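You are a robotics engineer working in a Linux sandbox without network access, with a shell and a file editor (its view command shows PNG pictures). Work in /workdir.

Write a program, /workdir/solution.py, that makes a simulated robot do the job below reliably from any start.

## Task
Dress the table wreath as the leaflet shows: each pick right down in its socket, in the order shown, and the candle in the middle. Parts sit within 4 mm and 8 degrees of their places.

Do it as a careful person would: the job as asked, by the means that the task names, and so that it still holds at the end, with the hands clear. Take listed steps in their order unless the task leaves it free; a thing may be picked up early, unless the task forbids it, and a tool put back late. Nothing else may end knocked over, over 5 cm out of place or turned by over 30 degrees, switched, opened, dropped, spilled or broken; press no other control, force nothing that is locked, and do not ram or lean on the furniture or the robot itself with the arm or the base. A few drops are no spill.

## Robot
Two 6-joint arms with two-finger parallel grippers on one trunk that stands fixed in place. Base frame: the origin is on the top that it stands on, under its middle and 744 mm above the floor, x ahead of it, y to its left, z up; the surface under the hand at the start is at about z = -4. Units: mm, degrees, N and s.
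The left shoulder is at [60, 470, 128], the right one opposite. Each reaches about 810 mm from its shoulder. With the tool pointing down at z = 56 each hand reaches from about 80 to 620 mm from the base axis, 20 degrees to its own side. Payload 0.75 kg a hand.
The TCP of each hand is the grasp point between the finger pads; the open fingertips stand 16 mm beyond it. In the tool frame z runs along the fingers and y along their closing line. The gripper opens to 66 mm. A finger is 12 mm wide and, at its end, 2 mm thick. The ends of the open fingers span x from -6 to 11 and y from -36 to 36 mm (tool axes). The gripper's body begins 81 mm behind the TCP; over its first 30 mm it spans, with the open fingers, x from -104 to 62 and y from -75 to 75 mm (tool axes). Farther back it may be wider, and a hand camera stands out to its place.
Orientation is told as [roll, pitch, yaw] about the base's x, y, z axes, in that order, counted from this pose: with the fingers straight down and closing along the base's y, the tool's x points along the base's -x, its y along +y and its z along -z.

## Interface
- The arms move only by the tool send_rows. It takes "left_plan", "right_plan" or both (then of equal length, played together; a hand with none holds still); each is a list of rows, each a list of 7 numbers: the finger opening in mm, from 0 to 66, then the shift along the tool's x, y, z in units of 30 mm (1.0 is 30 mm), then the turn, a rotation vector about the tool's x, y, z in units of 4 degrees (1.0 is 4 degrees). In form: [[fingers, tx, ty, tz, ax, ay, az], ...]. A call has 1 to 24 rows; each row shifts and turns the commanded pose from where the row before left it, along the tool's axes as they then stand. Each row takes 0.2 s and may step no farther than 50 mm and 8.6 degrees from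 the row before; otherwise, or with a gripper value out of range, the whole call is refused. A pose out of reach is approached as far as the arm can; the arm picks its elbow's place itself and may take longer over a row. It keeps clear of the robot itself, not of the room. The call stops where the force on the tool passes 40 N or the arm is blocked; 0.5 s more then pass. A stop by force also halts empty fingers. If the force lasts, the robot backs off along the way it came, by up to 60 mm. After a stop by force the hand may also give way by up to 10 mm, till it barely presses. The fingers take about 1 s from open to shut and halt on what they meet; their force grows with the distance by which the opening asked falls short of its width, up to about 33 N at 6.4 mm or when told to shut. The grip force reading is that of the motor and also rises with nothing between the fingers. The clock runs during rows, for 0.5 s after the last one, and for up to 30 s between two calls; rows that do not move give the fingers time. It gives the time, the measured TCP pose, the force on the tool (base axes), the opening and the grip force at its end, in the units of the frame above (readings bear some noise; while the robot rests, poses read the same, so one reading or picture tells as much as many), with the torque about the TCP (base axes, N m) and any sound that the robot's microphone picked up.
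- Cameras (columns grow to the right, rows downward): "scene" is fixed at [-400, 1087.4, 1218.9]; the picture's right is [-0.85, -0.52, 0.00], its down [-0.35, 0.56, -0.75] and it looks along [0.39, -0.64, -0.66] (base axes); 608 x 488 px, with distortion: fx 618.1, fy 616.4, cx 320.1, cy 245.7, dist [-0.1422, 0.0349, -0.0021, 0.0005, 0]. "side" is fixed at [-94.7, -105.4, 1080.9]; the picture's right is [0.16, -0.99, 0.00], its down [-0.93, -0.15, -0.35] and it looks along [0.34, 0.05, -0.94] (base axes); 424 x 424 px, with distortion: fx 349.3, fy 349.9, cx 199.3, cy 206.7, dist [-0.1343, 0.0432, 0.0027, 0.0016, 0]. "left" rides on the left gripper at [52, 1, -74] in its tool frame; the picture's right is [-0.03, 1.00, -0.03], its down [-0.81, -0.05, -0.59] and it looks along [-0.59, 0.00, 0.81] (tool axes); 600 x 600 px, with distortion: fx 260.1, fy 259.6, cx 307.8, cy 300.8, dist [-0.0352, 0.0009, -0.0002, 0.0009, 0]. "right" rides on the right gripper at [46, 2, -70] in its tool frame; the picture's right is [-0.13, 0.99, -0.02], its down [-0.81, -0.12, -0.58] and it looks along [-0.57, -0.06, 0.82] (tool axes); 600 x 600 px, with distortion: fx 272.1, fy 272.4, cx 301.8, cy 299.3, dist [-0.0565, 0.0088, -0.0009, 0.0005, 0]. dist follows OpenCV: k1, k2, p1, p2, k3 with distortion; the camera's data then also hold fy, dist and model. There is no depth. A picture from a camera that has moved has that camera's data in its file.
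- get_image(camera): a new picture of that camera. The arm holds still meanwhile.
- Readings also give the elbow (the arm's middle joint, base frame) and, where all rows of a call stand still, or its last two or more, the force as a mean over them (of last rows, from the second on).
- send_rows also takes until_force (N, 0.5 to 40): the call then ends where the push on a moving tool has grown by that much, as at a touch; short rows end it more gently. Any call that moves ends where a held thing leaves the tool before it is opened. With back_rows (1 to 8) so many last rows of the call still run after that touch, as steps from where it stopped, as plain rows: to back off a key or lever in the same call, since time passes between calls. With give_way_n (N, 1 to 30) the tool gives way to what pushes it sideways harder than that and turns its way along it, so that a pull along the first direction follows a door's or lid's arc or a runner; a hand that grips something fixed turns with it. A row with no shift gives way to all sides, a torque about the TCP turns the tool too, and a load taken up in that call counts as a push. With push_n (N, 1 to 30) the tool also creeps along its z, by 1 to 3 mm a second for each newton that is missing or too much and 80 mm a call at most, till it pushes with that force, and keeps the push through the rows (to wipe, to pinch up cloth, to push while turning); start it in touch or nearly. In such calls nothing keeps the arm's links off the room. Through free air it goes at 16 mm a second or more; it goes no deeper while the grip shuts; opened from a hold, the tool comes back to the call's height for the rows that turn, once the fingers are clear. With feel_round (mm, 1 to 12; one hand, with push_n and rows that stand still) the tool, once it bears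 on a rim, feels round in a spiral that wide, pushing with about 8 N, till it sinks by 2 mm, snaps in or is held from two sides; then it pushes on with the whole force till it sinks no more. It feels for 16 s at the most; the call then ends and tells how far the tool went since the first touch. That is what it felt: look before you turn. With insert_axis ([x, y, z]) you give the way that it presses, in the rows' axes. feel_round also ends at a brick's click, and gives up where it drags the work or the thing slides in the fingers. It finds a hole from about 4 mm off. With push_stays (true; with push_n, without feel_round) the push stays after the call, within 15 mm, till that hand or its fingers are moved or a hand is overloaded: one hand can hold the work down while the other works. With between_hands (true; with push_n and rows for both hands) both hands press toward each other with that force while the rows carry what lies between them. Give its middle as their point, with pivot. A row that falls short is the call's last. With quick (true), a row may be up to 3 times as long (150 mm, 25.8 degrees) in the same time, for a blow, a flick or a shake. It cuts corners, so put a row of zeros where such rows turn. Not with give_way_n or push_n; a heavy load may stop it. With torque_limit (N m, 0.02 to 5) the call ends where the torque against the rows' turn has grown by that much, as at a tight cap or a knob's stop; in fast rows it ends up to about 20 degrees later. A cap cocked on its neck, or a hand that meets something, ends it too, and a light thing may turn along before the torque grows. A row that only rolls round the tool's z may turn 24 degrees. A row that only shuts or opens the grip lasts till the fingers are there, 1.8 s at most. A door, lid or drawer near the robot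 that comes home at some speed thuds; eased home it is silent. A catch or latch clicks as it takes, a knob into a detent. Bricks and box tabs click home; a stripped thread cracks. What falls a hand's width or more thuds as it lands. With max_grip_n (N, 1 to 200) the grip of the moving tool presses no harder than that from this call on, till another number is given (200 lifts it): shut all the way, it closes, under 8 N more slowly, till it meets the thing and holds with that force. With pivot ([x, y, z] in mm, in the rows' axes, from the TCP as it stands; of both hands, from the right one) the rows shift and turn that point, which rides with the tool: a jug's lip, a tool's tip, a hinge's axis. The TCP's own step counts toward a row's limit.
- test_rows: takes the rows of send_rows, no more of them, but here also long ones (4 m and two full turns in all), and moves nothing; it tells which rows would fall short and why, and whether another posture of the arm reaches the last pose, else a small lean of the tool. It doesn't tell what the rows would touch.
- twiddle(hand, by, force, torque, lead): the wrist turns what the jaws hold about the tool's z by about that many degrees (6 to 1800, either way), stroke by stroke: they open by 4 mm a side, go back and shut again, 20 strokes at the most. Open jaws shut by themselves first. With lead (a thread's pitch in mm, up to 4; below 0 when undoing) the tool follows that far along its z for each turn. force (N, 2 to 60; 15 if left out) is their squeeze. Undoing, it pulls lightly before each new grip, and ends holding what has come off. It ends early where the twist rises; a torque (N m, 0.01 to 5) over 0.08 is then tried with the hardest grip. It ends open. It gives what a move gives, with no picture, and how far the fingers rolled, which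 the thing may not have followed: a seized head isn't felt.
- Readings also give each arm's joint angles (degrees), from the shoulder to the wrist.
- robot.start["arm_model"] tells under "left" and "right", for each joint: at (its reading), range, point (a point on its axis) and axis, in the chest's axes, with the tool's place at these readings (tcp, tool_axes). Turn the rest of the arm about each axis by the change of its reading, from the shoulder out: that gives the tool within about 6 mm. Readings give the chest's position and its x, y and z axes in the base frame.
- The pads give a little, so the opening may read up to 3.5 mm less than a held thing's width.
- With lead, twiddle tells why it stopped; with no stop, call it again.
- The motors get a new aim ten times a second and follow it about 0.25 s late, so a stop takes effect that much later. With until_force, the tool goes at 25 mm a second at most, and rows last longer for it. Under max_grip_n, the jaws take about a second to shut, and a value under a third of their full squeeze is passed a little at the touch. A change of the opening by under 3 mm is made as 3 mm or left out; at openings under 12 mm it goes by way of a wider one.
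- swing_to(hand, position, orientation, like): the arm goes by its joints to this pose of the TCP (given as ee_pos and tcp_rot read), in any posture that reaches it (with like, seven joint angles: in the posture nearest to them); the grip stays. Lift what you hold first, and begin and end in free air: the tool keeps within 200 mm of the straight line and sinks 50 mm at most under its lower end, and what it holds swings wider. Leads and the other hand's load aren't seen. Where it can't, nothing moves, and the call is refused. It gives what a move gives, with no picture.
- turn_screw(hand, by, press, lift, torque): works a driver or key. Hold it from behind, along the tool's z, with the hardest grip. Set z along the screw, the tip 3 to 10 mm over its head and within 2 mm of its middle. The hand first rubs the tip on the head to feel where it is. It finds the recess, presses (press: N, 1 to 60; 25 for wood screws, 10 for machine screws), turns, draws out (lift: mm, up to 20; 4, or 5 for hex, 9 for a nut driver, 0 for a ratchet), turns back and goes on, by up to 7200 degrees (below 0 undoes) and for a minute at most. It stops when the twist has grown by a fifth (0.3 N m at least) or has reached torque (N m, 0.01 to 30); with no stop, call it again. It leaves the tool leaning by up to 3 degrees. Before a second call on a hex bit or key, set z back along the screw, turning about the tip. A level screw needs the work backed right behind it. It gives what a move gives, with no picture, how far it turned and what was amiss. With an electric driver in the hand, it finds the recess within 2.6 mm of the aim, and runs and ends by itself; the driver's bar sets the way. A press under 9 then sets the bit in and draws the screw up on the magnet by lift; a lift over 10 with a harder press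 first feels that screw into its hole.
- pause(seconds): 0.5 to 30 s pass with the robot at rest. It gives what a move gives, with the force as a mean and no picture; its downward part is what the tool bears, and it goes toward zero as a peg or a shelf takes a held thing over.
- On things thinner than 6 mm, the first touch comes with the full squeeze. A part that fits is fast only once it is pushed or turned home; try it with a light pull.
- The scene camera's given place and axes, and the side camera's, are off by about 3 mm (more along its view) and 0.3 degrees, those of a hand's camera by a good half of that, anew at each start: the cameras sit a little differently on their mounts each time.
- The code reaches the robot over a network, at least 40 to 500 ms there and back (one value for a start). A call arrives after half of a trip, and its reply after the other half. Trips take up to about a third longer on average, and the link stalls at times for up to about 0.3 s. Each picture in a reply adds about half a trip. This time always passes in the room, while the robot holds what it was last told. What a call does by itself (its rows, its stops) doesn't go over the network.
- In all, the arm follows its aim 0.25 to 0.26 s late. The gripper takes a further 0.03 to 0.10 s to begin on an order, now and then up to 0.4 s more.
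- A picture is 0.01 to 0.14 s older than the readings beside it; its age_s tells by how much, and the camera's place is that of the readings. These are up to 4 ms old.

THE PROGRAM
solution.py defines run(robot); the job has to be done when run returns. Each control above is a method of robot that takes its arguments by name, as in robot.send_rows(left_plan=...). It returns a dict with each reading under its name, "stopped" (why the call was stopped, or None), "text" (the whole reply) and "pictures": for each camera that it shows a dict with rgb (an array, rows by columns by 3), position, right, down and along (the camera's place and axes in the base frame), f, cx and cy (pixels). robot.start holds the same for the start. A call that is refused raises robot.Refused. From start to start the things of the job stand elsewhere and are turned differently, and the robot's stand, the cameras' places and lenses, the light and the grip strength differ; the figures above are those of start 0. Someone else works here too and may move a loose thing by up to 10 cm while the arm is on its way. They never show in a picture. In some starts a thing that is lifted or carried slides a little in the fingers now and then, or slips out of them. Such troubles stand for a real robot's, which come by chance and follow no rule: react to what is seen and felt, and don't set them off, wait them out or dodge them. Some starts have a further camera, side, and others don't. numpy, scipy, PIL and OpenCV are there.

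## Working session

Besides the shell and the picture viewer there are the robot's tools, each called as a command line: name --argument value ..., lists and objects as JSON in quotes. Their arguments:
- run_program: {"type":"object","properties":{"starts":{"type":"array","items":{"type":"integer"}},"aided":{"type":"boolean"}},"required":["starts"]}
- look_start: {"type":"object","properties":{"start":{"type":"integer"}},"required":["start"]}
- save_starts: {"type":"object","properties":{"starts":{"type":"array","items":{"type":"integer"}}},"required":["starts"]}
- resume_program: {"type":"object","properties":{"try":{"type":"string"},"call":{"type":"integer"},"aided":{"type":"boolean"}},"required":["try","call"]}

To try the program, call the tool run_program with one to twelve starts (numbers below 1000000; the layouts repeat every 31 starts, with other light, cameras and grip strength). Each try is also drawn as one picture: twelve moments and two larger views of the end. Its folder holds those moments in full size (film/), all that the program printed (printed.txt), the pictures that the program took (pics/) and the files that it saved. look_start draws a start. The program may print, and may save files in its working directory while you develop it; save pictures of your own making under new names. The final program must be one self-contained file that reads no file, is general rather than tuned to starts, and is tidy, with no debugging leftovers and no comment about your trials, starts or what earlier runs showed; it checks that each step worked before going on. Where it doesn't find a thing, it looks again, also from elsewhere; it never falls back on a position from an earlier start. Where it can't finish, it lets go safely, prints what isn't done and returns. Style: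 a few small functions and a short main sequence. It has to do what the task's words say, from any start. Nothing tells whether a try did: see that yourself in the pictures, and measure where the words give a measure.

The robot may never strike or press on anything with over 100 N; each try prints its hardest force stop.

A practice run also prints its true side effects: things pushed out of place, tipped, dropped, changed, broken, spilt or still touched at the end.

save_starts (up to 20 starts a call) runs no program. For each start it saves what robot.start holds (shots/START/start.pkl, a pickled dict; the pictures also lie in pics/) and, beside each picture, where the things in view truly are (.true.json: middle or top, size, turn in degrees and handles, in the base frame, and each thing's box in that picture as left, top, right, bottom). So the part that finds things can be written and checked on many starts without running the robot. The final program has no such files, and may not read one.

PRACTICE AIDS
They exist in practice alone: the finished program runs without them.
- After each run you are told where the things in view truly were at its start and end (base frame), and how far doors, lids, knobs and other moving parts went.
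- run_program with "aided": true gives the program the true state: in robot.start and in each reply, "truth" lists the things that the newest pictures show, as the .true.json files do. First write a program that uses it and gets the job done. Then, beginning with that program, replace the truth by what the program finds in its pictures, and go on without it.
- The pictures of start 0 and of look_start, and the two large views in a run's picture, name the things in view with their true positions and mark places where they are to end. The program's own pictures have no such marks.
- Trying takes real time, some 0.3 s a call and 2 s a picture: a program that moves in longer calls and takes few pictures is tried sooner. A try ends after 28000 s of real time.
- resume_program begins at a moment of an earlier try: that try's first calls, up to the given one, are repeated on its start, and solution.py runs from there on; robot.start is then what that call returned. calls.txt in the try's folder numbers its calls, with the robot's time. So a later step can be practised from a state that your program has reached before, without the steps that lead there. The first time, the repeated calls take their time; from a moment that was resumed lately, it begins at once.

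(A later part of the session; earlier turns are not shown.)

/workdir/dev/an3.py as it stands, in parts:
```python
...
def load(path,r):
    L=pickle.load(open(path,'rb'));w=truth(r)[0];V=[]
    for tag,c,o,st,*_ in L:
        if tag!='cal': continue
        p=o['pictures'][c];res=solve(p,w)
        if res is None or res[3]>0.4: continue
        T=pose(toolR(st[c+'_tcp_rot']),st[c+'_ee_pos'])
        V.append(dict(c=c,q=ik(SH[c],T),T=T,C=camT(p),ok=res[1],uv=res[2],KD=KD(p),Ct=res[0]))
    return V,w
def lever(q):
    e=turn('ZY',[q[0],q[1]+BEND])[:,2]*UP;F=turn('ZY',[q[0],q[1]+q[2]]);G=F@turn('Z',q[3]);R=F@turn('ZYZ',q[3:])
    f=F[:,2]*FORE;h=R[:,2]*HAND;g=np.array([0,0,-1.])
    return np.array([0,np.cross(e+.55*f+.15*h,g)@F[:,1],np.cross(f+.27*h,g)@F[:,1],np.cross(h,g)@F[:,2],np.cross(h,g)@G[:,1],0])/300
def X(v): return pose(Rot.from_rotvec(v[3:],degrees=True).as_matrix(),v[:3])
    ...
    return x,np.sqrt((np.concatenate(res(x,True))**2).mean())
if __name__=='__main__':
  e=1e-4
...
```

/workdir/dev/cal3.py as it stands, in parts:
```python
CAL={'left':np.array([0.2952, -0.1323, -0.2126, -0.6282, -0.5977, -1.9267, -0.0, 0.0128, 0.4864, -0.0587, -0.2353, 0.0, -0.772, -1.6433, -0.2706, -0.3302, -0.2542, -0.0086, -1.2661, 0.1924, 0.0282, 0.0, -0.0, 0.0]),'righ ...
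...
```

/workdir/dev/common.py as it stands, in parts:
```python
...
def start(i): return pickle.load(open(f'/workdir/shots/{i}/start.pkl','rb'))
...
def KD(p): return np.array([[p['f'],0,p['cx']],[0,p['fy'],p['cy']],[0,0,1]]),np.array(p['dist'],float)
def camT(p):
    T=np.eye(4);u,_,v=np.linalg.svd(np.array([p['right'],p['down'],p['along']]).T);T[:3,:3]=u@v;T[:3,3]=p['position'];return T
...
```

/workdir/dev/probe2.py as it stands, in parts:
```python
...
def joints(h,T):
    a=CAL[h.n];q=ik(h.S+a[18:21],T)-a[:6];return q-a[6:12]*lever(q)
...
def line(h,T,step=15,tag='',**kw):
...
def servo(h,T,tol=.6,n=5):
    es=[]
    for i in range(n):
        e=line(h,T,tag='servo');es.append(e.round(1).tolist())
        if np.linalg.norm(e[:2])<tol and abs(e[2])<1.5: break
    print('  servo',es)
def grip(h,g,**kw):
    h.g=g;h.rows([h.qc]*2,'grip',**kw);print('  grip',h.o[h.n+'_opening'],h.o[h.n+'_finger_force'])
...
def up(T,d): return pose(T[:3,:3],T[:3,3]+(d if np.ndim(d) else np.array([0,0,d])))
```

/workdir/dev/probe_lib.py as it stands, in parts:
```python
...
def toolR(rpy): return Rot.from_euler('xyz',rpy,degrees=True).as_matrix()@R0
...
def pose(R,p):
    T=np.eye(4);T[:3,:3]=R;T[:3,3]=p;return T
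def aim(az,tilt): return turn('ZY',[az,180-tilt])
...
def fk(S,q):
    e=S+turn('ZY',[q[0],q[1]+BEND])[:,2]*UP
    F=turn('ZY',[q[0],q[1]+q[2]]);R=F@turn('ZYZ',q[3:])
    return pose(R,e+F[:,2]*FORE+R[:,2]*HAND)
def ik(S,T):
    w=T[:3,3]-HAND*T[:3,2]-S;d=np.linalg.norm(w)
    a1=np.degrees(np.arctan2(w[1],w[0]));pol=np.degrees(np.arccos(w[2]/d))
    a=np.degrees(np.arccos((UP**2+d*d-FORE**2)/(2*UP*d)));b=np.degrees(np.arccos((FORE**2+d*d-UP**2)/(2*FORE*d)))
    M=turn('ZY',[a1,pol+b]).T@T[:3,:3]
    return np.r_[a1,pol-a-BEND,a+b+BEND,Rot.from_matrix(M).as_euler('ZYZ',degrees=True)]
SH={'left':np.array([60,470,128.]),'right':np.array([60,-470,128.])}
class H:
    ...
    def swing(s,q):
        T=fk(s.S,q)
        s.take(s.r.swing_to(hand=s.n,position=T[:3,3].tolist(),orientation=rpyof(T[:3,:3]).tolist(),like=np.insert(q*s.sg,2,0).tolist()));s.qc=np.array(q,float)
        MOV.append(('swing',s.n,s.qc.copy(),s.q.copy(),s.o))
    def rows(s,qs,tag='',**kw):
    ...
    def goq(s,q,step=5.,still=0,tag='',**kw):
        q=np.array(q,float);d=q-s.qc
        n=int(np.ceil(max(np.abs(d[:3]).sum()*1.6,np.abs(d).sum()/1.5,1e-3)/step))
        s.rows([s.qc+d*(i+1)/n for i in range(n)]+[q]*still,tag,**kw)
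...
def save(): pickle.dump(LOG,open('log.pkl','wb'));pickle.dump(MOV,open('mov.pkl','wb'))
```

run_program --starts '[3]' --aided true

```text
start 3: the program ran to its end; ended at 514 s after 171 calls; force stops 0; side effects: pick white2 broken; picture: runs/006_start3/film.png
truly, at the start (base frame, mm): straw wreath middle [321.0, -18.0, 24.0], turned -105.0 degrees; pumpkin pick middle [264.0, -425.0, 32.0], turned 79.0 degrees; pine cone pick middle [112.0, -273.0, 15.0], turned 45.0 degrees; gourd pick middle [387.0, 284.0, 37.0], turned 42.0 degrees; heather pick middle [387.0, -229.0, 50.0], turned 48.0 degrees; pumpkin pick middle [313.0, -309.0, 35.0], turned 66.0 degrees; pine cone pick middle [366.0, 209.0, 44.0], turned 64.0 degrees; gourd pick middle [279.0, 415.0, 33.0], turned -109.0 degrees; heather pick middle [386.0, 158.0, 24.0], turned -168.0 degrees; pumpkin pick middle [386.0, -309.0, 35.0], turned 58.0 degrees; pine cone pick middle [582.0, 258.0, 15.0], turned -91.0 degrees; gourd pick middle [295.0, 228.0, 37.0], turned -18.0 degrees; heather pick middle [316.0, -228.0, 50.0], turned -19.0 degrees; pillar candle middle [157.0, -171.0, 39.0], turned 109.0 degrees; pick holder middle [313.0, -269.0, 13.0], turned -90.0 degrees; pick holder middle [377.0, 246.0, 13.0], turned -106.0 degrees
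truly, at the end (base frame, mm): straw wreath middle [315.0, -18.0, 24.0], turned -107.0 degrees; pumpkin pick middle [264.0, -425.0, 32.0], turned 79.0 degrees; pine cone pick middle [112.0, -273.0, 15.0], turned 45.0 degrees; gourd pick middle [380.0, 285.0, 37.0], turned 43.0 degrees; heather pick middle [386.0, -229.0, 50.0], turned 48.0 degrees; pumpkin pick middle [287.0, -99.0, 51.0], turned 114.0 degrees; pine cone pick middle [465.0, 57.0, 15.0], turned -2.0 degrees; gourd pick middle [279.0, 415.0, 33.0], turned -109.0 degrees; heather pick middle [384.0, 157.0, 24.0], turned -163.0 degrees; pumpkin pick middle [385.0, -309.0, 35.0], turned 58.0 degrees; pine cone pick middle [582.0, 258.0, 15.0], turned -91.0 degrees; gourd pick middle [279.0, 35.0, 40.0], turned 24.0 degrees; heather pick middle [130.0, -99.0, 46.0], turned -119.0 degrees; pillar candle middle [157.0, -171.0, 39.0], turned 109.0 degrees; pick holder middle [313.0, -270.0, 13.0], turned -90.0 degrees; pick holder middle [371.0, 245.0, 13.0], turned -105.0 degrees
sides; the commanded pose is now the measured one'] tcp [217.5 -45.1  84.9] F [-0.9, -1.7, 0.4] part [227.0, -42.0, 64.0] t14 y-14.0 op 32.1
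  servo [[-0.2, -0.0, 0.4]]
!!  stopped in row 3 (right hand): it sank and bears again, or is held from two sides; the commanded pose is now the measured one []
  grip 57.8 0.0
tcp [208.8 -45.9  70.8] F [0.0, 1.8, 0.1] part [130.0, -98.0, 46.0] t179 y-119.0 op 57.8
tcp [218.5 -47.  234.6] F [-0.4, 0.7, 2.5] part [130.0, -99.0, 46.0] t180 y-119.0 op 57.8 [217.2  -45.55  47.79]
  grip 65.8 0.1
  servo [[-5.3, -6.8, -1.3], [-5.2, -6.7, -1.4], [-5.2, -6.7, -1.4], [-5.2, -6.7, -1.4], [-5.2, -6.7, -1.4]]
  grip 31.3 24.6
tcp [266.3  59.8 178.2] F [-1.3, 7.8, -3.3] part [269.0, 61.0, 170.0] t9 y15.0 op 30.5
gourd off (1, 1)
  servo [[-6.8, -5.7, -4.8], [-6.4, -3.5, -5.8]]
!!  stopped in row 3 (left hand): it sank and bears again, or is held from two sides; the commanded pose is now the measured one []
['t: 378.7', 'the left tool went since the first touch: [-1.3, 0.9, -6.6]', 'stopped in row 3 (left hand): it sank and bears again, or is held from two sides; the commanded pose is now the measured one'] tcp [286.   85.2  67.4] F [0.3, 1.6, -0.3] part [288.0, 84.0, 59.0] t7 y-28.0 op 28.2
  servo [[-0.0, -0.0, 0.2]]
!!  stopped in row 3 (left hand): it sank and bears again, or is held from two sides; the commanded pose is now the measured one []
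  grip 58.2 0.1
tcp [289.1  78.2  76.9] F [-0.3, 2.7, 0.0] part [282.0, 36.0, 41.0] t131 y24.0 op 58.2
tcp [293.5  84.7 206.9] F [-0.2, -0.6, 2.5] part [279.0, 35.0, 40.0] t130 y24.0 op 58.2 [293.45  85.77  47.79]
  grip 66.0 0.0
  servo [[-0.2, 0.1, 1.1]]
  grip 34.2 26.7
tcp [269.   64.1 183.7] F [-2.5, 9.3, -3.9] part [265.0, 62.0, 175.0] t5 y93.0 op 34.2
pine off (1, 1)
  servo [[-0.6, -0.1, -0.8], [-0.3, 0.5, -3.2]]
!!  stopped in row 3 (left hand): it sank and bears again, or is held from two sides; the commanded pose is now the measured one []
['t: 475.5', 'the left tool went since the first touch: [-1.9, -1.1, -9.7]', 'stopped in row 3 (left hand): it sank and bears again, or is held from two sides; the commanded pose is now the measured one'] tcp [396.3  56.1  73.5] F [-1.8, 1.3, -1.7] part [393.0, 58.0, 66.0] t4 y50.0 op 33.4
  servo [[0.3, -0.3, -0.6]]
  grip 58.1 0.1
tcp [390.6  47.8  83.8] F [0.5, -0.2, 1.9] part [464.0, 57.0, 15.0] t77 y-1.0 op 58.1
tcp [391.6  54.3 198.2] F [0.0, -0.8, 3.1] part [465.0, 57.0, 15.0] t76 y-2.0 op 58.1 [397.1   57.72  47.79]
  grip 66.0 0.1
```

```bash
cd /workdir; cat $(ls -d runs/* | tail -1)/printed.txt | grep -v servo | sed 's/, /,/g; s/\.0\b//g; s/  */ /g'; cd dev; python3 -c "
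from common import *
L=pickle.load(open('../runs/006_start3/log.pkl','rb'))
print([(i,l[0],l[1][0]) for i,l in enumerate(L)])
"
```

```text
 grip 39.9 26.7
tcp [268.9 -63. 183.6] F [-1.3,-7.2,-2] part [270,-64,173] t2 y46 op 39.8
pump off (2,0)
!! stopped in row 3 (right hand): it sank and bears again,or is held from two sides; the commanded pose is now the measured one []
['t: 138.3','the right tool went since the first touch: [-4.4,11.7,-23.9]','stopped in row 3 (right hand): it sank and bears again,or is held from two sides; the commanded pose is now the measured one'] tcp [ 291.4 -105.9 66.1] F [0.6,0.6,4] part [294,-103,58] t17 y94 op 39.7
pump off (0,-2.5)
!! stopped in row 3 (right hand): it sank and bears again,or is held from two sides; the commanded pose is now the measured one []
['t: 153.3','the right tool went since the first touch: [-1.3,12,-21.3]','stopped in row 3 (right hand): it sank and bears again,or is held from two sides; the commanded pose is now the measured one'] tcp [ 291.5 -110. 66.1] F [-0.9,-0.5,4.2] part [295,-107,59] t24 y95 op 39.6
pump off (-1.5,1.5)
!! stopped in row 3 (right hand): it sank and bears again,or is held from two sides; the commanded pose is now the measured one []
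['t: 164.1','the right tool went since the first touch: [-1.1,3.7,-8.3]','stopped in row 3 (right hand): it sank and bears again,or is held from two sides; the commanded pose is now the measured one'] tcp [ 289.4 -112.7 70.9] F [-0.9,-0.5,-1.3] part [293,-109,64] t25 y94 op 39.6
!! stopped in row 3 (right hand): it sank and bears again,or is held from two sides; the commanded pose is now the measured one []
 grip 57.6 0
tcp [ 290.8 -116.6 69.2] F [0.4,2.1,1.8] part [295,-100,51] t12 y114 op 57.6
tcp [ 293.5 -121.2 203.2] F [0.2,-0.1,2.3] part [295,-100,51] t12 y114 op 57.6 [ 292.94 -121.66 47.79]
 grip 65.6 0
 grip 33.3 26.9
tcp [269.7 -62.8 183.3] F [-2.2,-7.4,-2.7] part [270,-64,157] t6 y-59 op 33.3
heath off (2,0)
!! stopped in row 3 (right hand): it sank and bears again,or is held from two sides; the commanded pose is now the measured one []
['t: 243.1','the right tool went since the first touch: [-2.8,-3.6,-14]','stopped in row 3 (right hand): it sank and bears again,or is held from two sides; the commanded pose is now the measured one'] tcp [216.3 -45.1 90.9] F [-1.4,2,1.9] part [218,-45,65] t3 y-14 op 33.2
heath off (0,-2.5)
['t: 269.2','the right tool went since the first touch: [-5.7,-1.3,-2.8]'] tcp [210.6 -45.9 87.8] F [6.4,-12.4,9.8] part [214,-45,65] t2 y-15 op 32.6
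heath off (-1.5,1.5)
!! stopped in row 3 (right hand): it sank and bears again,or is held from two sides; the commanded pose is now the measured one []
['t: 282.4','the right tool went since the first touch: [0.8,-2.7,-30.1]','stopped in row 3 (right hand): it sank and bears again,or is held from two sides; the commanded pose is now the measured one'] tcp [217.5 -45.1 84.9] F [-0.9,-1.7,0.4] part [227,-42,64] t14 y-14 op 32.1
!! stopped in row 3 (right hand): it sank and bears again,or is held from two sides; the commanded pose is now the measured one []
 grip 57.8 0
tcp [208.8 -45.9 70.8] F [0,1.8,0.1] part [130,-98,46] t179 y-119 op 57.8
tcp [218.5 -47. 234.6] F [-0.4,0.7,2.5] part [130,-99,46] t180 y-119 op 57.8 [217.2 -45.55 47.79]
 grip 65.8 0.1
 grip 31.3 24.6
tcp [266.3 59.8 178.2] F [-1.3,7.8,-3.3] part [269,61,170] t9 y15 op 30.5
gourd off (1,1)
!! stopped in row 3 (left hand): it sank and bears again,or is held from two sides; the commanded pose is now the measured one []
['t: 378.7','the left tool went since the first touch: [-1.3,0.9,-6.6]','stopped in row 3 (left hand): it sank and bears again,or is held from two sides; the commanded pose is now the measured one'] tcp [286. 85.2 67.4] F [0.3,1.6,-0.3] part [288,84,59] t7 y-28 op 28.2
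!! stopped in row 3 (left hand): it sank and bears again,or is held from two sides; the commanded pose is now the measured one []
 grip 58.2 0.1
tcp [289.1 78.2 76.9] F [-0.3,2.7,0] part [282,36,41] t131 y24 op 58.2
tcp [293.5 84.7 206.9] F [-0.2,-0.6,2.5] part [279,35,40] t130 y24 op 58.2 [293.45 85.77 47.79]
 grip 66 0
 grip 34.2 26.7
tcp [269. 64.1 183.7] F [-2.5,9.3,-3.9] part [265,62,175] t5 y93 op 34.2
pine off (1,1)
!! stopped in row 3 (left hand): it sank and bears again,or is held from two sides; the commanded pose is now the measured one []
['t: 475.5','the left tool went since the first touch: [-1.9,-1.1,-9.7]','stopped in row 3 (left hand): it sank and bears again,or is held from two sides; the commanded pose is now the measured one'] tcp [396.3 56.1 73.5] F [-1.8,1.3,-1.7] part [393,58,66] t4 y50 op 33.4
 grip 58.1 0.1
tcp [390.6 47.8 83.8] F [0.5,-0.2,1.9] part [464,57,15] t77 y-1 op 58.1
tcp [391.6 54.3 198.2] F [0,-0.8,3.1] part [465,57,15] t76 y-2 op 58.1 [397.1 57.72 47.79]
 grip 66 0.1
[(0, 'gripper', 'l'), (1, 'gripper', 'l'), (2, 'gripper', 'l'), (3, 'gripper', 'l'), (4, 'gripper', 'r'), (5, 'gripper', 'r'), (6, 'base', 'r'), (7, 'mast', 'r'), (8, 'held', 'r'), (9, 'own', 'r'), (10, 'show', 'l'), (11, 'done', 'r'), (12, 'held', 'r'), (13, 'own', 'r'), (14, 'show', 'l'), (15, 'done', 'r'), (16, 'held', 'l'), (17, 'own', 'l'), (18, 'show', 'r'), (19, 'done', 'l'), (20, 'held', 'l'), (21, 'own', 'l'), (22, 'show', 'r'), (23, 'done', 'l')]
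```

```bash
cd /workdir/dev; cat > rect.py <<'E'
from common import *
from probe_lib import *
from cal3 import *
from an3 import lever,X
def truetool(c,st):
    T=pose(toolR(st[c+'_tcp_rot']),st[c+'_ee_pos']);q=ik(SH[c],T);a=CAL[c]
    return fk(SH[c]+a[18:21],q+a[:6]+a[6:12]*lever(q)),T
def cam(c,o,st):
    Tt,T=truetool(c,st);return Tt@X(CAL[c][12:18])@np.linalg.inv(T)@camT(o['pictures'][c])
def plane(l,O,U,V,ur,vr,k,grid=10):
    tag,c,o,st,_=l;p=o['pictures'][c];Ti=np.linalg.inv(cam(c,o,st))
    u,v=np.meshgrid(np.arange(ur[0],ur[1],1/k),np.arange(vr[0],vr[1],1/k))
    P=O+u[...,None]*U+v[...,None]*V
    uv=cv2.projectPoints(P.reshape(-1,3),cv2.Rodrigues(Ti[:3,:3])[0],Ti[:3,3].copy(),*KD(p))[0].reshape(*u.shape,2).astype(np.float32)
    im=cv2.remap(np.ascontiguousarray(p['rgb'][:,:,::-1]),uv,None,cv2.INTER_CUBIC);im=(255*(im/255.)**.7).astype(np.uint8)
    g=im.copy()
    for a in range(-700,700,grid):
        cv2.line(g,(int((a-ur[0])*k),0),(int((a-ur[0])*k),3000),(255,255,0) if a%(5*grid) else (0,0,255));cv2.line(g,(0,int((a-vr[0])*k)),(3000,int((a-vr[0])*k)),(255,255,0) if a%(5*grid) else (0,0,255))
    im=cv2.addWeighted(im,.7,g,.3,0)
    for a in range(-700,700,grid*2):
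        cv2.putText(im,str(a),(int((a-ur[0])*k)-8,10),0,.33,(0,255,255));cv2.putText(im,str(a),(0,int((a-vr[0])*k)+3),0,.33,(0,255,255))
    return im
L=pickle.load(open('../runs/006_start3/log.pkl','rb'))
if __name__=='__main__':
    ims=[]
    for i,ax in ((0,1),(1,0),(2,0),(5,0)):
        l=L[i];T=truetool('right' if l[1]=='left' else 'left',l[3])[0]
        ims.append(plane(l,T[:3,3],T[:3,ax],T[:3,2],(-130,130),(-210,30),2.5))
    cv2.imwrite('a.png',np.vstack([np.hstack(ims[:2]),np.hstack(ims[2:])]))
    ims=[];im2=[]
    for i in (10,14,18,22):
        l=L[i];T=truetool('right' if l[1]=='left' else 'left',l[3])[0]
        ims.append(plane(l,T[:3,3],np.array([1,0,0]),np.array([0,0,-1]),(-35,35),(-35,85),5))
        im2.append(cv2.resize(L[i-1][2]['pictures'][L[i-1][1]]['rgb'][150:400,210:385,::-1],None,fx=2,fy=2,interpolation=cv2.INTER_CUBIC))
    cv2.imwrite('b.png',np.vstack([np.hstack(ims),np.hstack(im2)]))
E
python3 rect.py
```

```text
Traceback (most recent call last):
  File "/workdir/dev/rect.py", line 3, in <module>
    from cal3 import *
  File "/workdir/dev/cal3.py", line 1, in <module>
    CAL={'left':np.array([0.2952, -0.1323, -0.2126, -0.6282, -0.5977, -1.9267, -0.0, 0.0128, 0.4864, -0.0587, -0.2353, 0.0, -0.772, -1.6433, -0.2706, -0.3302, -0.2542, -0.0086, -1.2661, 0.1924, 0.0282, 0.0, -0.0, 0.0]),'right':np.array([1.6292, 0.3661, 1.0285, -5.1722, 0.7252, -2.2971, -0.0, -0.2125, -0.7601, 0.0392, 0.0653, -0.0, -0.166, 0.2681, 0.4199, -0.0563, -0.0558, -0.0101, 5.5818, 4.3446, 0.5434, -0.0, -0.0, 0.0])}
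                ^^
NameError: name 'np' is not defined
```

View /workdir/dev/a.png

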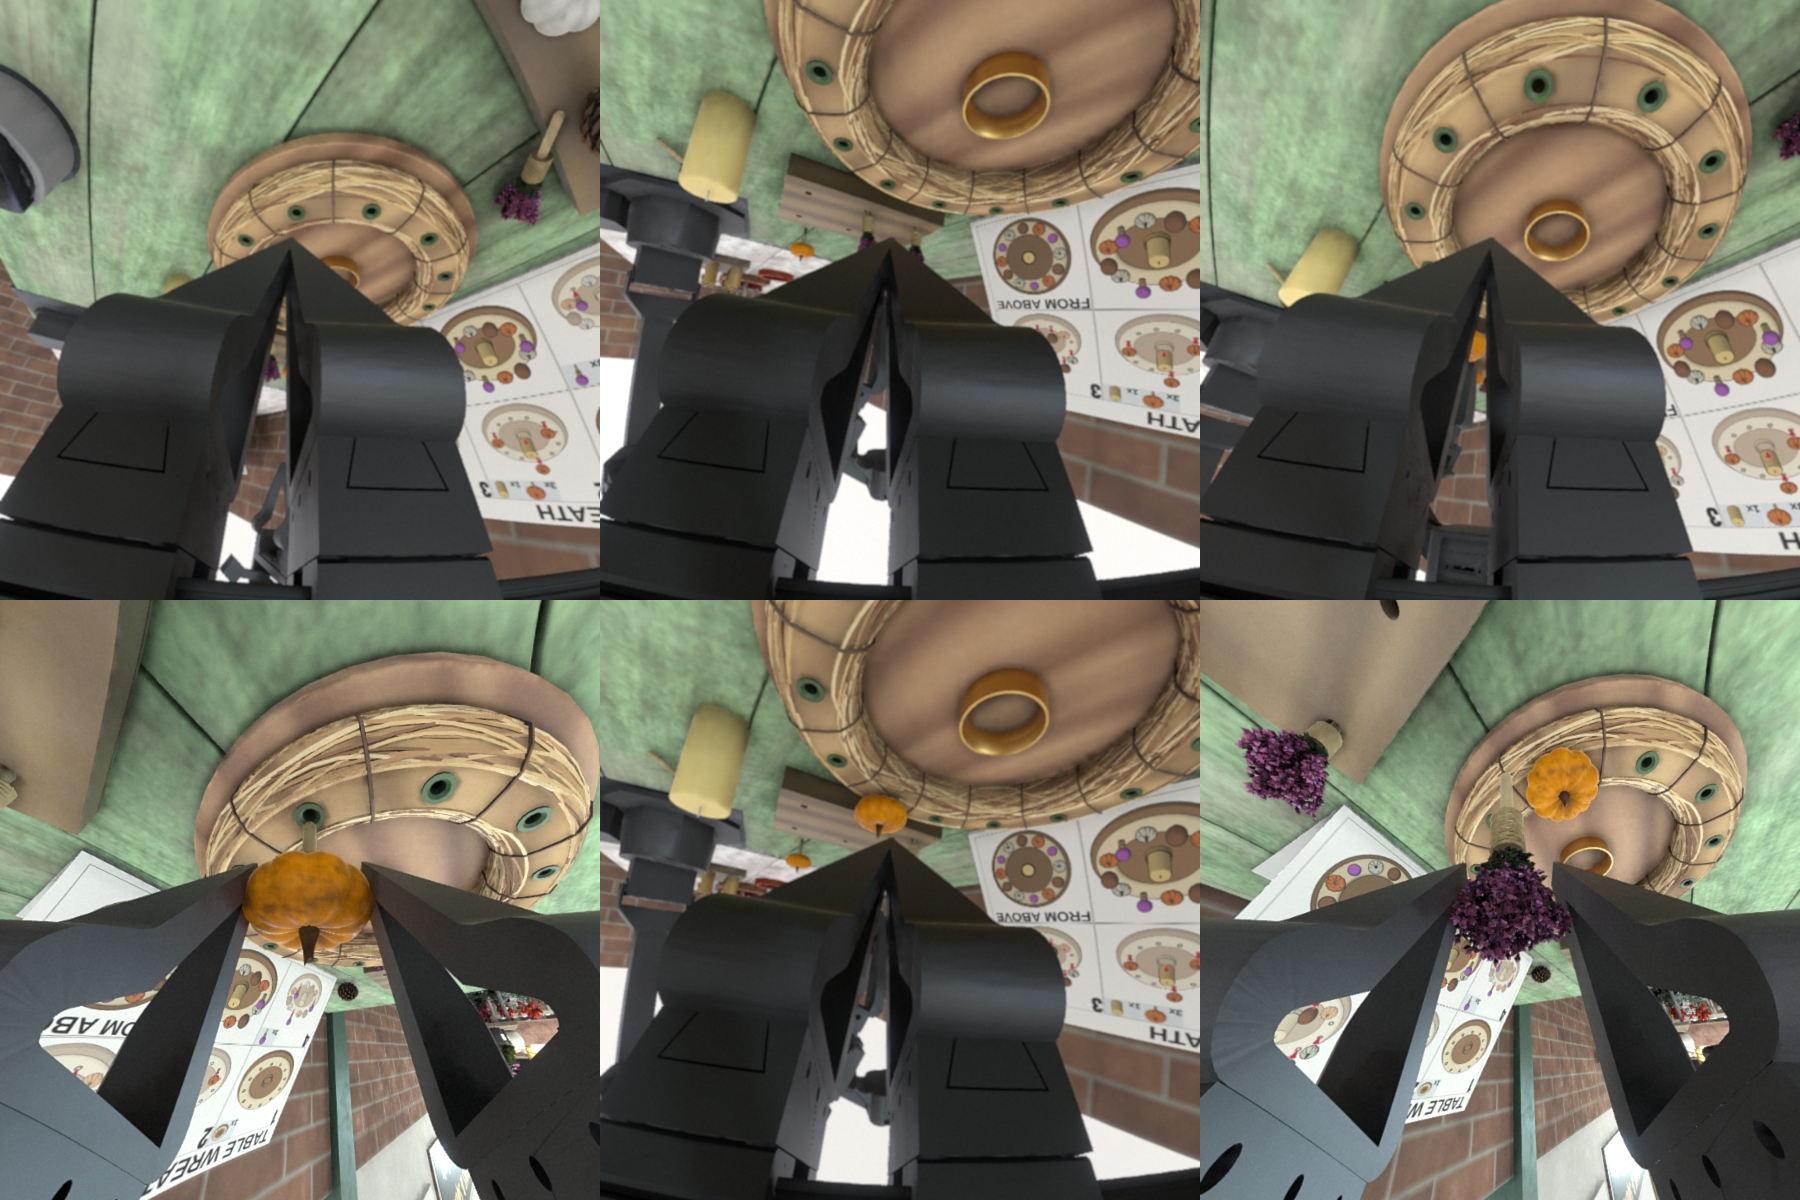

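View /workdir/dev/b.png

```text
The path /workdir/dev/b.png does not exist. Please provide a valid path.
```

```bash
cd /workdir/dev; sed -i '1i import numpy as np' cal3.py; rm a.png; python3 rect.py
```

```text
(no output)
```

View /workdir/dev/a.png

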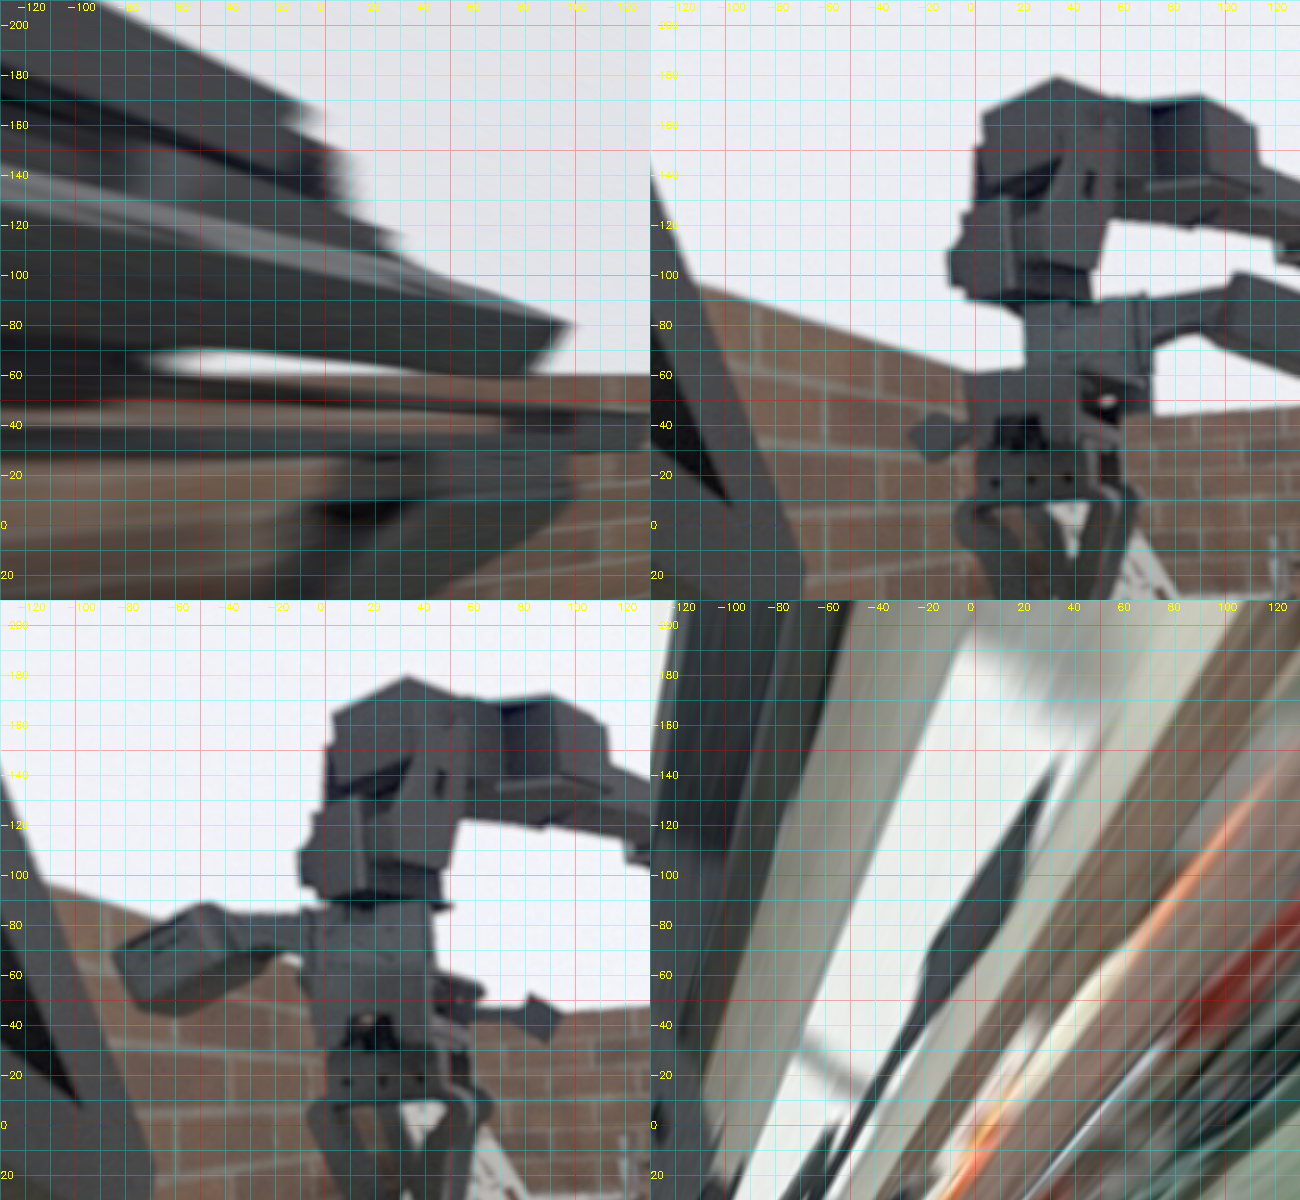

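View /workdir/dev/b.png

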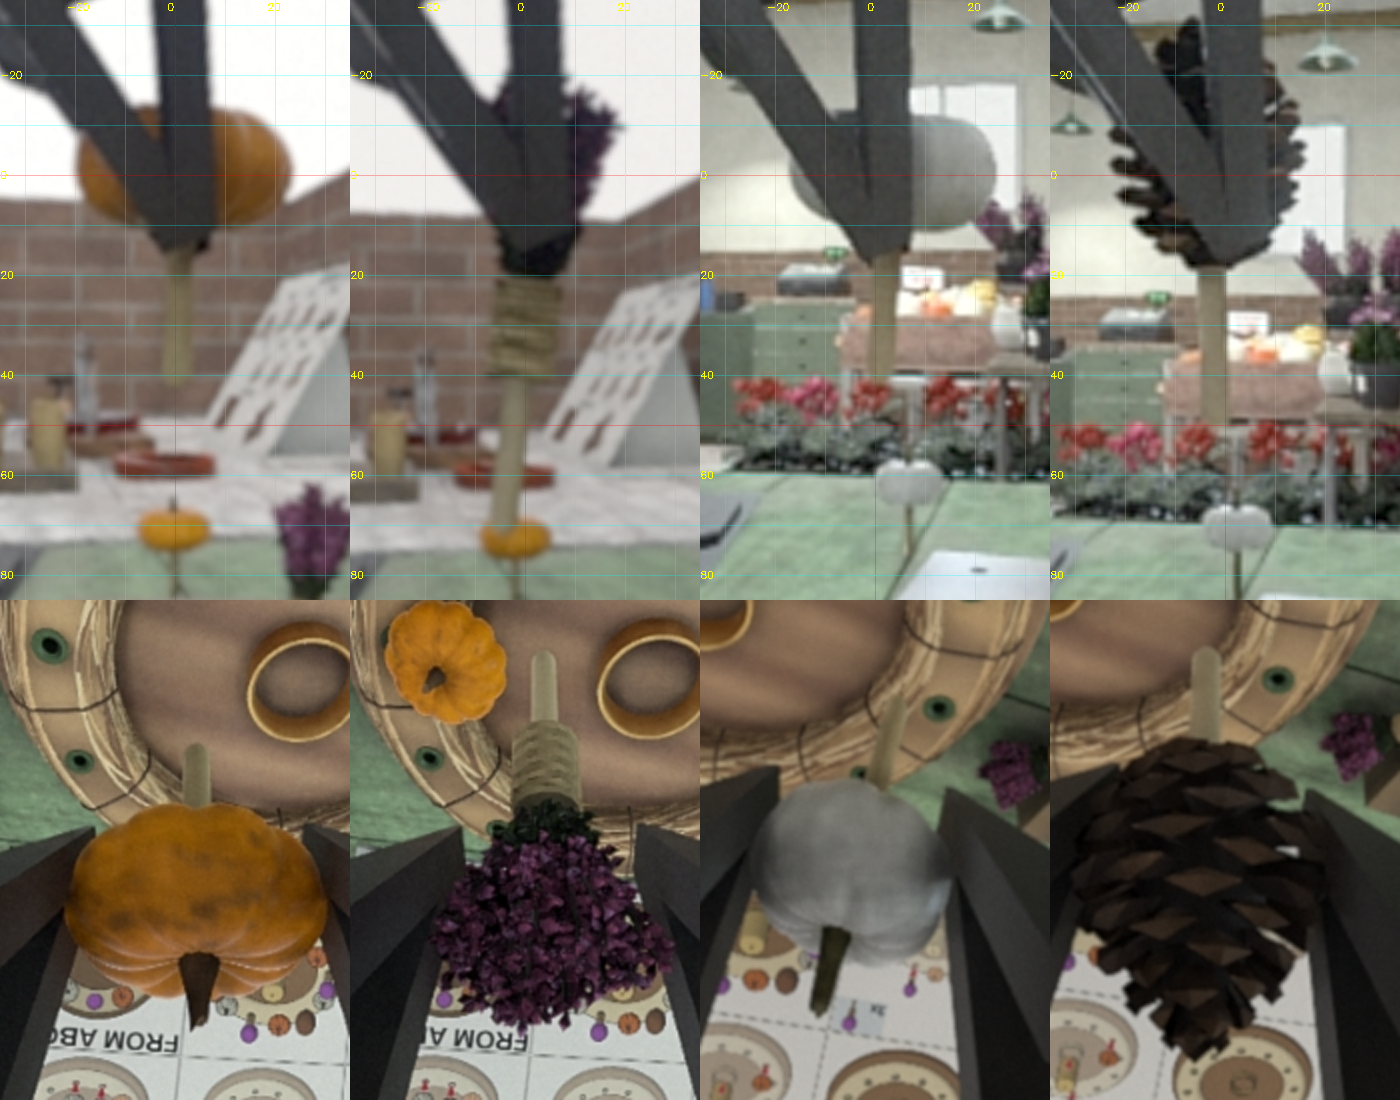

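```bash
cd /workdir/dev; cat > rect2.py <<'E'
from rect import *
M=pickle.load(open('../runs/006_start3/mov.pkl','rb'))
ims=[]
for i,m,ax in ((0,3,1),(2,5,0),(3,6,1)):
    l=L[i];T=truetool('right',M[m][4])[0]
    ims.append(plane(l,T[:3,3],T[:3,ax],T[:3,2],(-120,100),(-210,30),2.5))
top=np.hstack(ims)
a=plane(L[6],np.array([60,470,0.]),np.array([.93,.37,0]),np.array([0,0,-1.]),(-275,275),(-350,100),1,grid=25)
b=plane(L[7],np.array([0,0,0.]),np.array([0,1.,0]),np.array([0,0,-1.]),(-275,275),(-350,100),1,grid=25)
s=start(0);p=s['pictures']['side']
import rect
rect.cam=lambda c,o,st:camT(p)
c=plane((0,'side',s,s,0),np.array([0,0,0.]),np.array([0,-1.,0]),np.array([-1,0,0.]),(-80,607.5),(-262.5,300),.8,grid=25)
cv2.imwrite('a.png',np.vstack([top,np.hstack([a,b,c])]))
E
python3 rect2.py
```

```text
(no output)
```

View /workdir/dev/a.png

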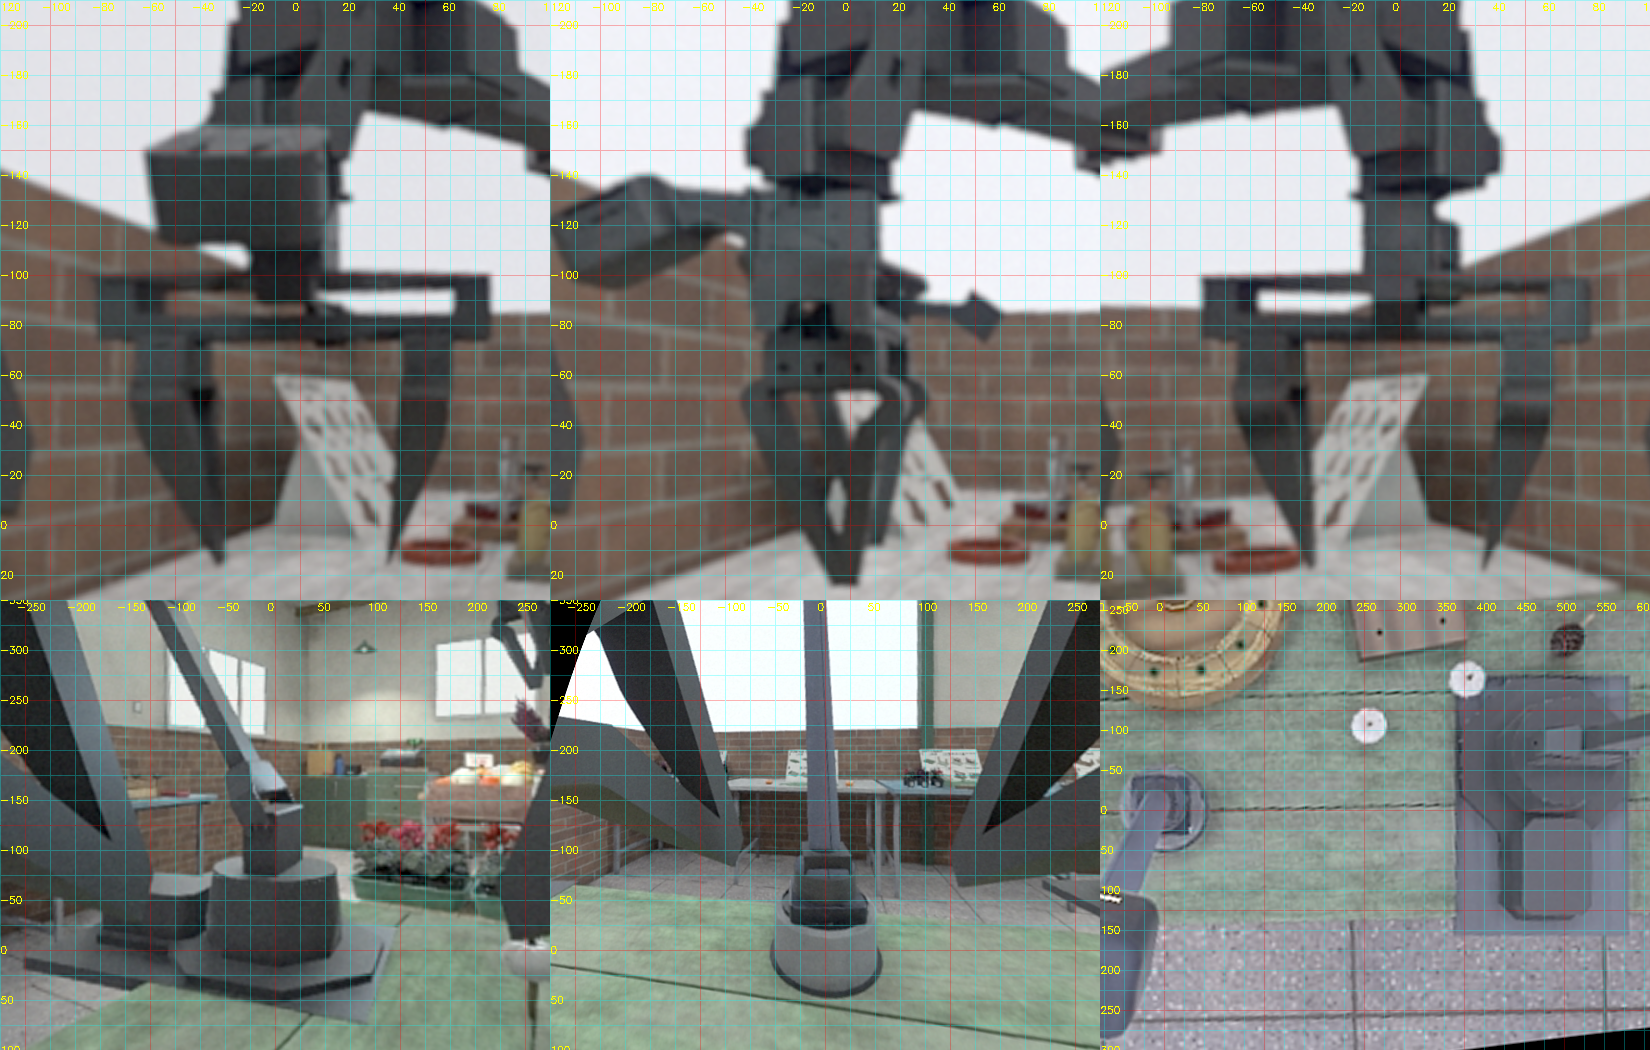

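```bash
cd /workdir; cat dev/probe_lib.py dev/cal3.py dev/probe2.py > solution.py; cat >> solution.py <<'E'
def run(robot):
  try:
    L=H(robot,'left');R=H(robot,'right');rng=np.random.default_rng(0)
    for h in (L,R): h.swing(h.q)
    for p,az,drop in (([387,284,3+44],-90,0),([279,415,-1+44],10,40)):
        h=L;G=pose(aim(az,20),p);name='gourd'
        h.g=60;h.goq(joints(h,up(G,120)),step=7);line(h,up(G,40));servo(h,G)
        grip(h,0);line(h,up(G,12+drop));print(st(h,name));grip(h,60);line(h,up(G,140));print(st(h,name))
    for h,sg in ((L,-1),(R,1)):
        q0=joints(h,pose(aim(55*sg,25),[320,-60*sg,200]));h.goq(q0,step=7)
        for amp,n in ((.5,1),(.5,3),(.5,8),(1.,1),(1.,3),(1.,8),(2.,3),(2.,8)):
            for i in range(10):
                s=(-1)**i*np.array([1,1,-1,1,1,1])
                q=q0+s*(amp/2+np.array([.2,1.15,.45,.2,.35,.35]))+rng.normal(0,.04,6);d=q-h.qc
                h.rows([h.qc+d*(k+1)/n for k in range(n)],f'a{amp}n{n}')
        h.goq([0,-30,110,0,90,0],step=7)
  finally: save()
E
```

```text
(no output)
```

run_program --starts '[3]' --aided true

```text
start 3: the program ran to its end; ended at 351 s after 185 calls; force stops 0; side effects: pick white1 broken; picture: runs/007_start3/film.png
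truly, at the start (base frame, mm): straw wreath middle [321.0, -18.0, 24.0], turned -105.0 degrees; pumpkin pick middle [264.0, -425.0, 32.0], turned 79.0 degrees; pine cone pick middle [112.0, -273.0, 15.0], turned 45.0 degrees; gourd pick middle [387.0, 284.0, 37.0], turned 42.0 degrees; heather pick middle [387.0, -229.0, 50.0], turned 48.0 degrees; pumpkin pick middle [313.0, -309.0, 35.0], turned 66.0 degrees; pine cone pick middle [366.0, 209.0, 44.0], turned 64.0 degrees; gourd pick middle [279.0, 415.0, 33.0], turned -109.0 degrees; heather pick middle [386.0, 158.0, 24.0], turned -168.0 degrees; pumpkin pick middle [386.0, -309.0, 35.0], turned 58.0 degrees; pine cone pick middle [582.0, 258.0, 15.0], turned -91.0 degrees; gourd pick middle [295.0, 228.0, 37.0], turned -18.0 degrees; heather pick middle [316.0, -228.0, 50.0], turned -19.0 degrees; pillar candle middle [157.0, -171.0, 39.0], turned 109.0 degrees; pick holder middle [313.0, -269.0, 13.0], turned -90.0 degrees; pick holder middle [377.0, 246.0, 13.0], turned -106.0 degrees
truly, at the end (base frame, mm): straw wreath middle [321.0, -18.0, 24.0], turned -105.0 degrees; pumpkin pick middle [264.0, -425.0, 32.0], turned 79.0 degrees; pine cone pick middle [112.0, -273.0, 15.0], turned 45.0 degrees; gourd pick middle [385.0, 287.0, 37.0], turned 42.0 degrees; heather pick middle [387.0, -229.0, 50.0], turned 48.0 degrees; pumpkin pick middle [313.0, -309.0, 35.0], turned 66.0 degrees; pine cone pick middle [366.0, 209.0, 44.0], turned 64.0 degrees; gourd pick middle [218.0, 439.0, 23.0], turned -88.0 degrees; heather pick middle [386.0, 158.0, 24.0], turned -168.0 degrees; pumpkin pick middle [386.0, -309.0, 35.0], turned 58.0 degrees; pine cone pick middle [582.0, 258.0, 15.0], turned -91.0 degrees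; gourd pick middle [295.0, 228.0, 37.0], turned -18.0 degrees; heather pick middle [316.0, -228.0, 50.0], turned -19.0 degrees; pillar candle middle [157.0, -171.0, 39.0], turned 109.0 degrees; pick holder middle [313.0, -269.0, 13.0], turned -90.0 degrees; pick holder middle [376.0, 246.0, 13.0], turned -105.0 degrees
  servo [[0.4, 0.3, 1.2]]
  grip 33.2 22.5
tcp [386.6 284.8  56.7] F [3.4, -1.6, -2.9] part [386.0, 285.0, 48.0] t1 y42.0 op 33.1
  grip 60.1 0.0
tcp [387.7 284.7 183.8] F [0.9, 0.0, -3.6] part [385.0, 287.0, 37.0] t8 y42.0 op 60.1
  servo [[0.5, -0.6, 0.9], [-0.5, 0.2, -0.2]]
  grip 33.1 27.1
tcp [277.2 415.2  92.2] F [1.3, -0.6, -5.5] part [278.0, 415.0, 82.0] t1 y-109.0 op 32.1
  grip 60.0 0.1
tcp [278.8 414.3 180.4] F [0.9, -1.0, -3.5] part [218.0, 439.0, 23.0] t133 y-88.0 op 60.0
```

```bash
cd /workdir/dev; python3 -c "
from common import *
M=pickle.load(open('../runs/007_start3/mov.pkl','rb'))
tags=list(dict.fromkeys(m[0] for m in M if m[0].startswith('a')))
for h in ('left','right'):
  for t in tags:
    e=np.array([m[3]-m[2] for m in M if m[0]==t and m[1]==h])
    print(h[0],t,'mid',e.mean(0),'half',(e[1::2].mean(0)-e[::2].mean(0))/2,'sd',np.sqrt((e[::2].var(0,ddof=1)+e[1::2].var(0,ddof=1))/2))
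"
```

```text
l a0.5n1 mid [-0.01  1.16  0.45  0.06  0.06 -0.07] half [ 0.16  1.14 -0.46  0.2   0.25  0.22] sd [0.1  0.06 0.14 0.16 0.19 0.25]
l a0.5n3 mid [-0.03  1.14  0.42  0.15  0.11 -0.09] half [ 0.16  1.16 -0.52  0.17  0.33  0.16] sd [0.06 0.07 0.09 0.12 0.08 0.22]
l a0.5n8 mid [-0.09  1.24  0.27  0.11  0.19 -0.17] half [ 0.08  1.11 -0.43  0.27  0.21 -0.03] sd [0.12 0.09 0.12 0.23 0.07 0.28]
l a1.0n1 mid [-0.15  1.19  0.33  0.08  0.17 -0.31] half [ 0.14  1.17 -0.54  0.27  0.34 -0.  ] sd [0.05 0.15 0.24 0.18 0.24 0.1 ]
l a1.0n3 mid [-0.22  1.19  0.35  0.19  0.18 -0.41] half [ 0.12  1.17 -0.57  0.23  0.35  0.02] sd [0.06 0.07 0.11 0.14 0.12 0.15]
l a1.0n8 mid [-0.19  1.26  0.36  0.13  0.1  -0.36] half [ 0.07  1.12 -0.49  0.27  0.28  0.02] sd [0.09 0.1  0.12 0.2  0.13 0.23]
l a2.0n3 mid [-0.27  1.28  0.34  0.13  0.1  -0.38] half [ 0.17  1.09 -0.46  0.15  0.22  0.27] sd [0.06 0.1  0.14 0.13 0.1  0.12]
l a2.0n8 mid [-0.34  1.37  0.15  0.21  0.27 -0.45] half [ 0.15  1.16 -0.57  0.09  0.3   0.29] sd [0.09 0.1  0.14 0.16 0.15 0.14]
r a0.5n1 mid [ 0.05  1.2   0.4  -0.07  0.12  0.11] half [ 0.23  0.99 -0.42  0.15  0.26  0.2 ] sd [0.1  0.24 0.15 0.12 0.14 0.23]
r a0.5n3 mid [ 0.08  1.17  0.33 -0.15  0.14  0.23] half [ 0.2   1.01 -0.38  0.18  0.19  0.32] sd [0.06 0.11 0.12 0.1  0.12 0.12]
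r a0.5n8 mid [ 0.09  1.16  0.36 -0.13  0.06  0.09] half [ 0.18  0.98 -0.38  0.13  0.23  0.12] sd [0.06 0.09 0.1  0.17 0.12 0.2 ]
r a1.0n1 mid [ 0.14  1.17  0.18 -0.2   0.23  0.2 ] half [ 0.28  1.05 -0.46  0.14  0.27  0.34] sd [0.07 0.1  0.16 0.14 0.2  0.18]
r a1.0n3 mid [ 0.13  1.09  0.42 -0.11  0.01  0.09] half [ 0.22  1.03 -0.44  0.13  0.29  0.28] sd [0.07 0.06 0.08 0.15 0.12 0.2 ]
r a1.0n8 mid [ 0.17  1.15  0.34 -0.1   0.02  0.13] half [ 0.19  1.   -0.39  0.16  0.23  0.27] sd [0.09 0.11 0.13 0.19 0.16 0.17]
r a2.0n3 mid [ 0.18  1.17  0.29 -0.06  0.13  0.16] half [ 0.24  1.08 -0.6   0.1   0.46  0.31] sd [0.08 0.08 0.11 0.11 0.11 0.22]
r a2.0n8 mid [ 0.23  1.05  0.41 -0.19  0.06  0.15] half [ 0.14  0.94 -0.36  0.24  0.16  0.2 ] sd [0.07 0.12 0.18 0.07 0.19 0.17]
```

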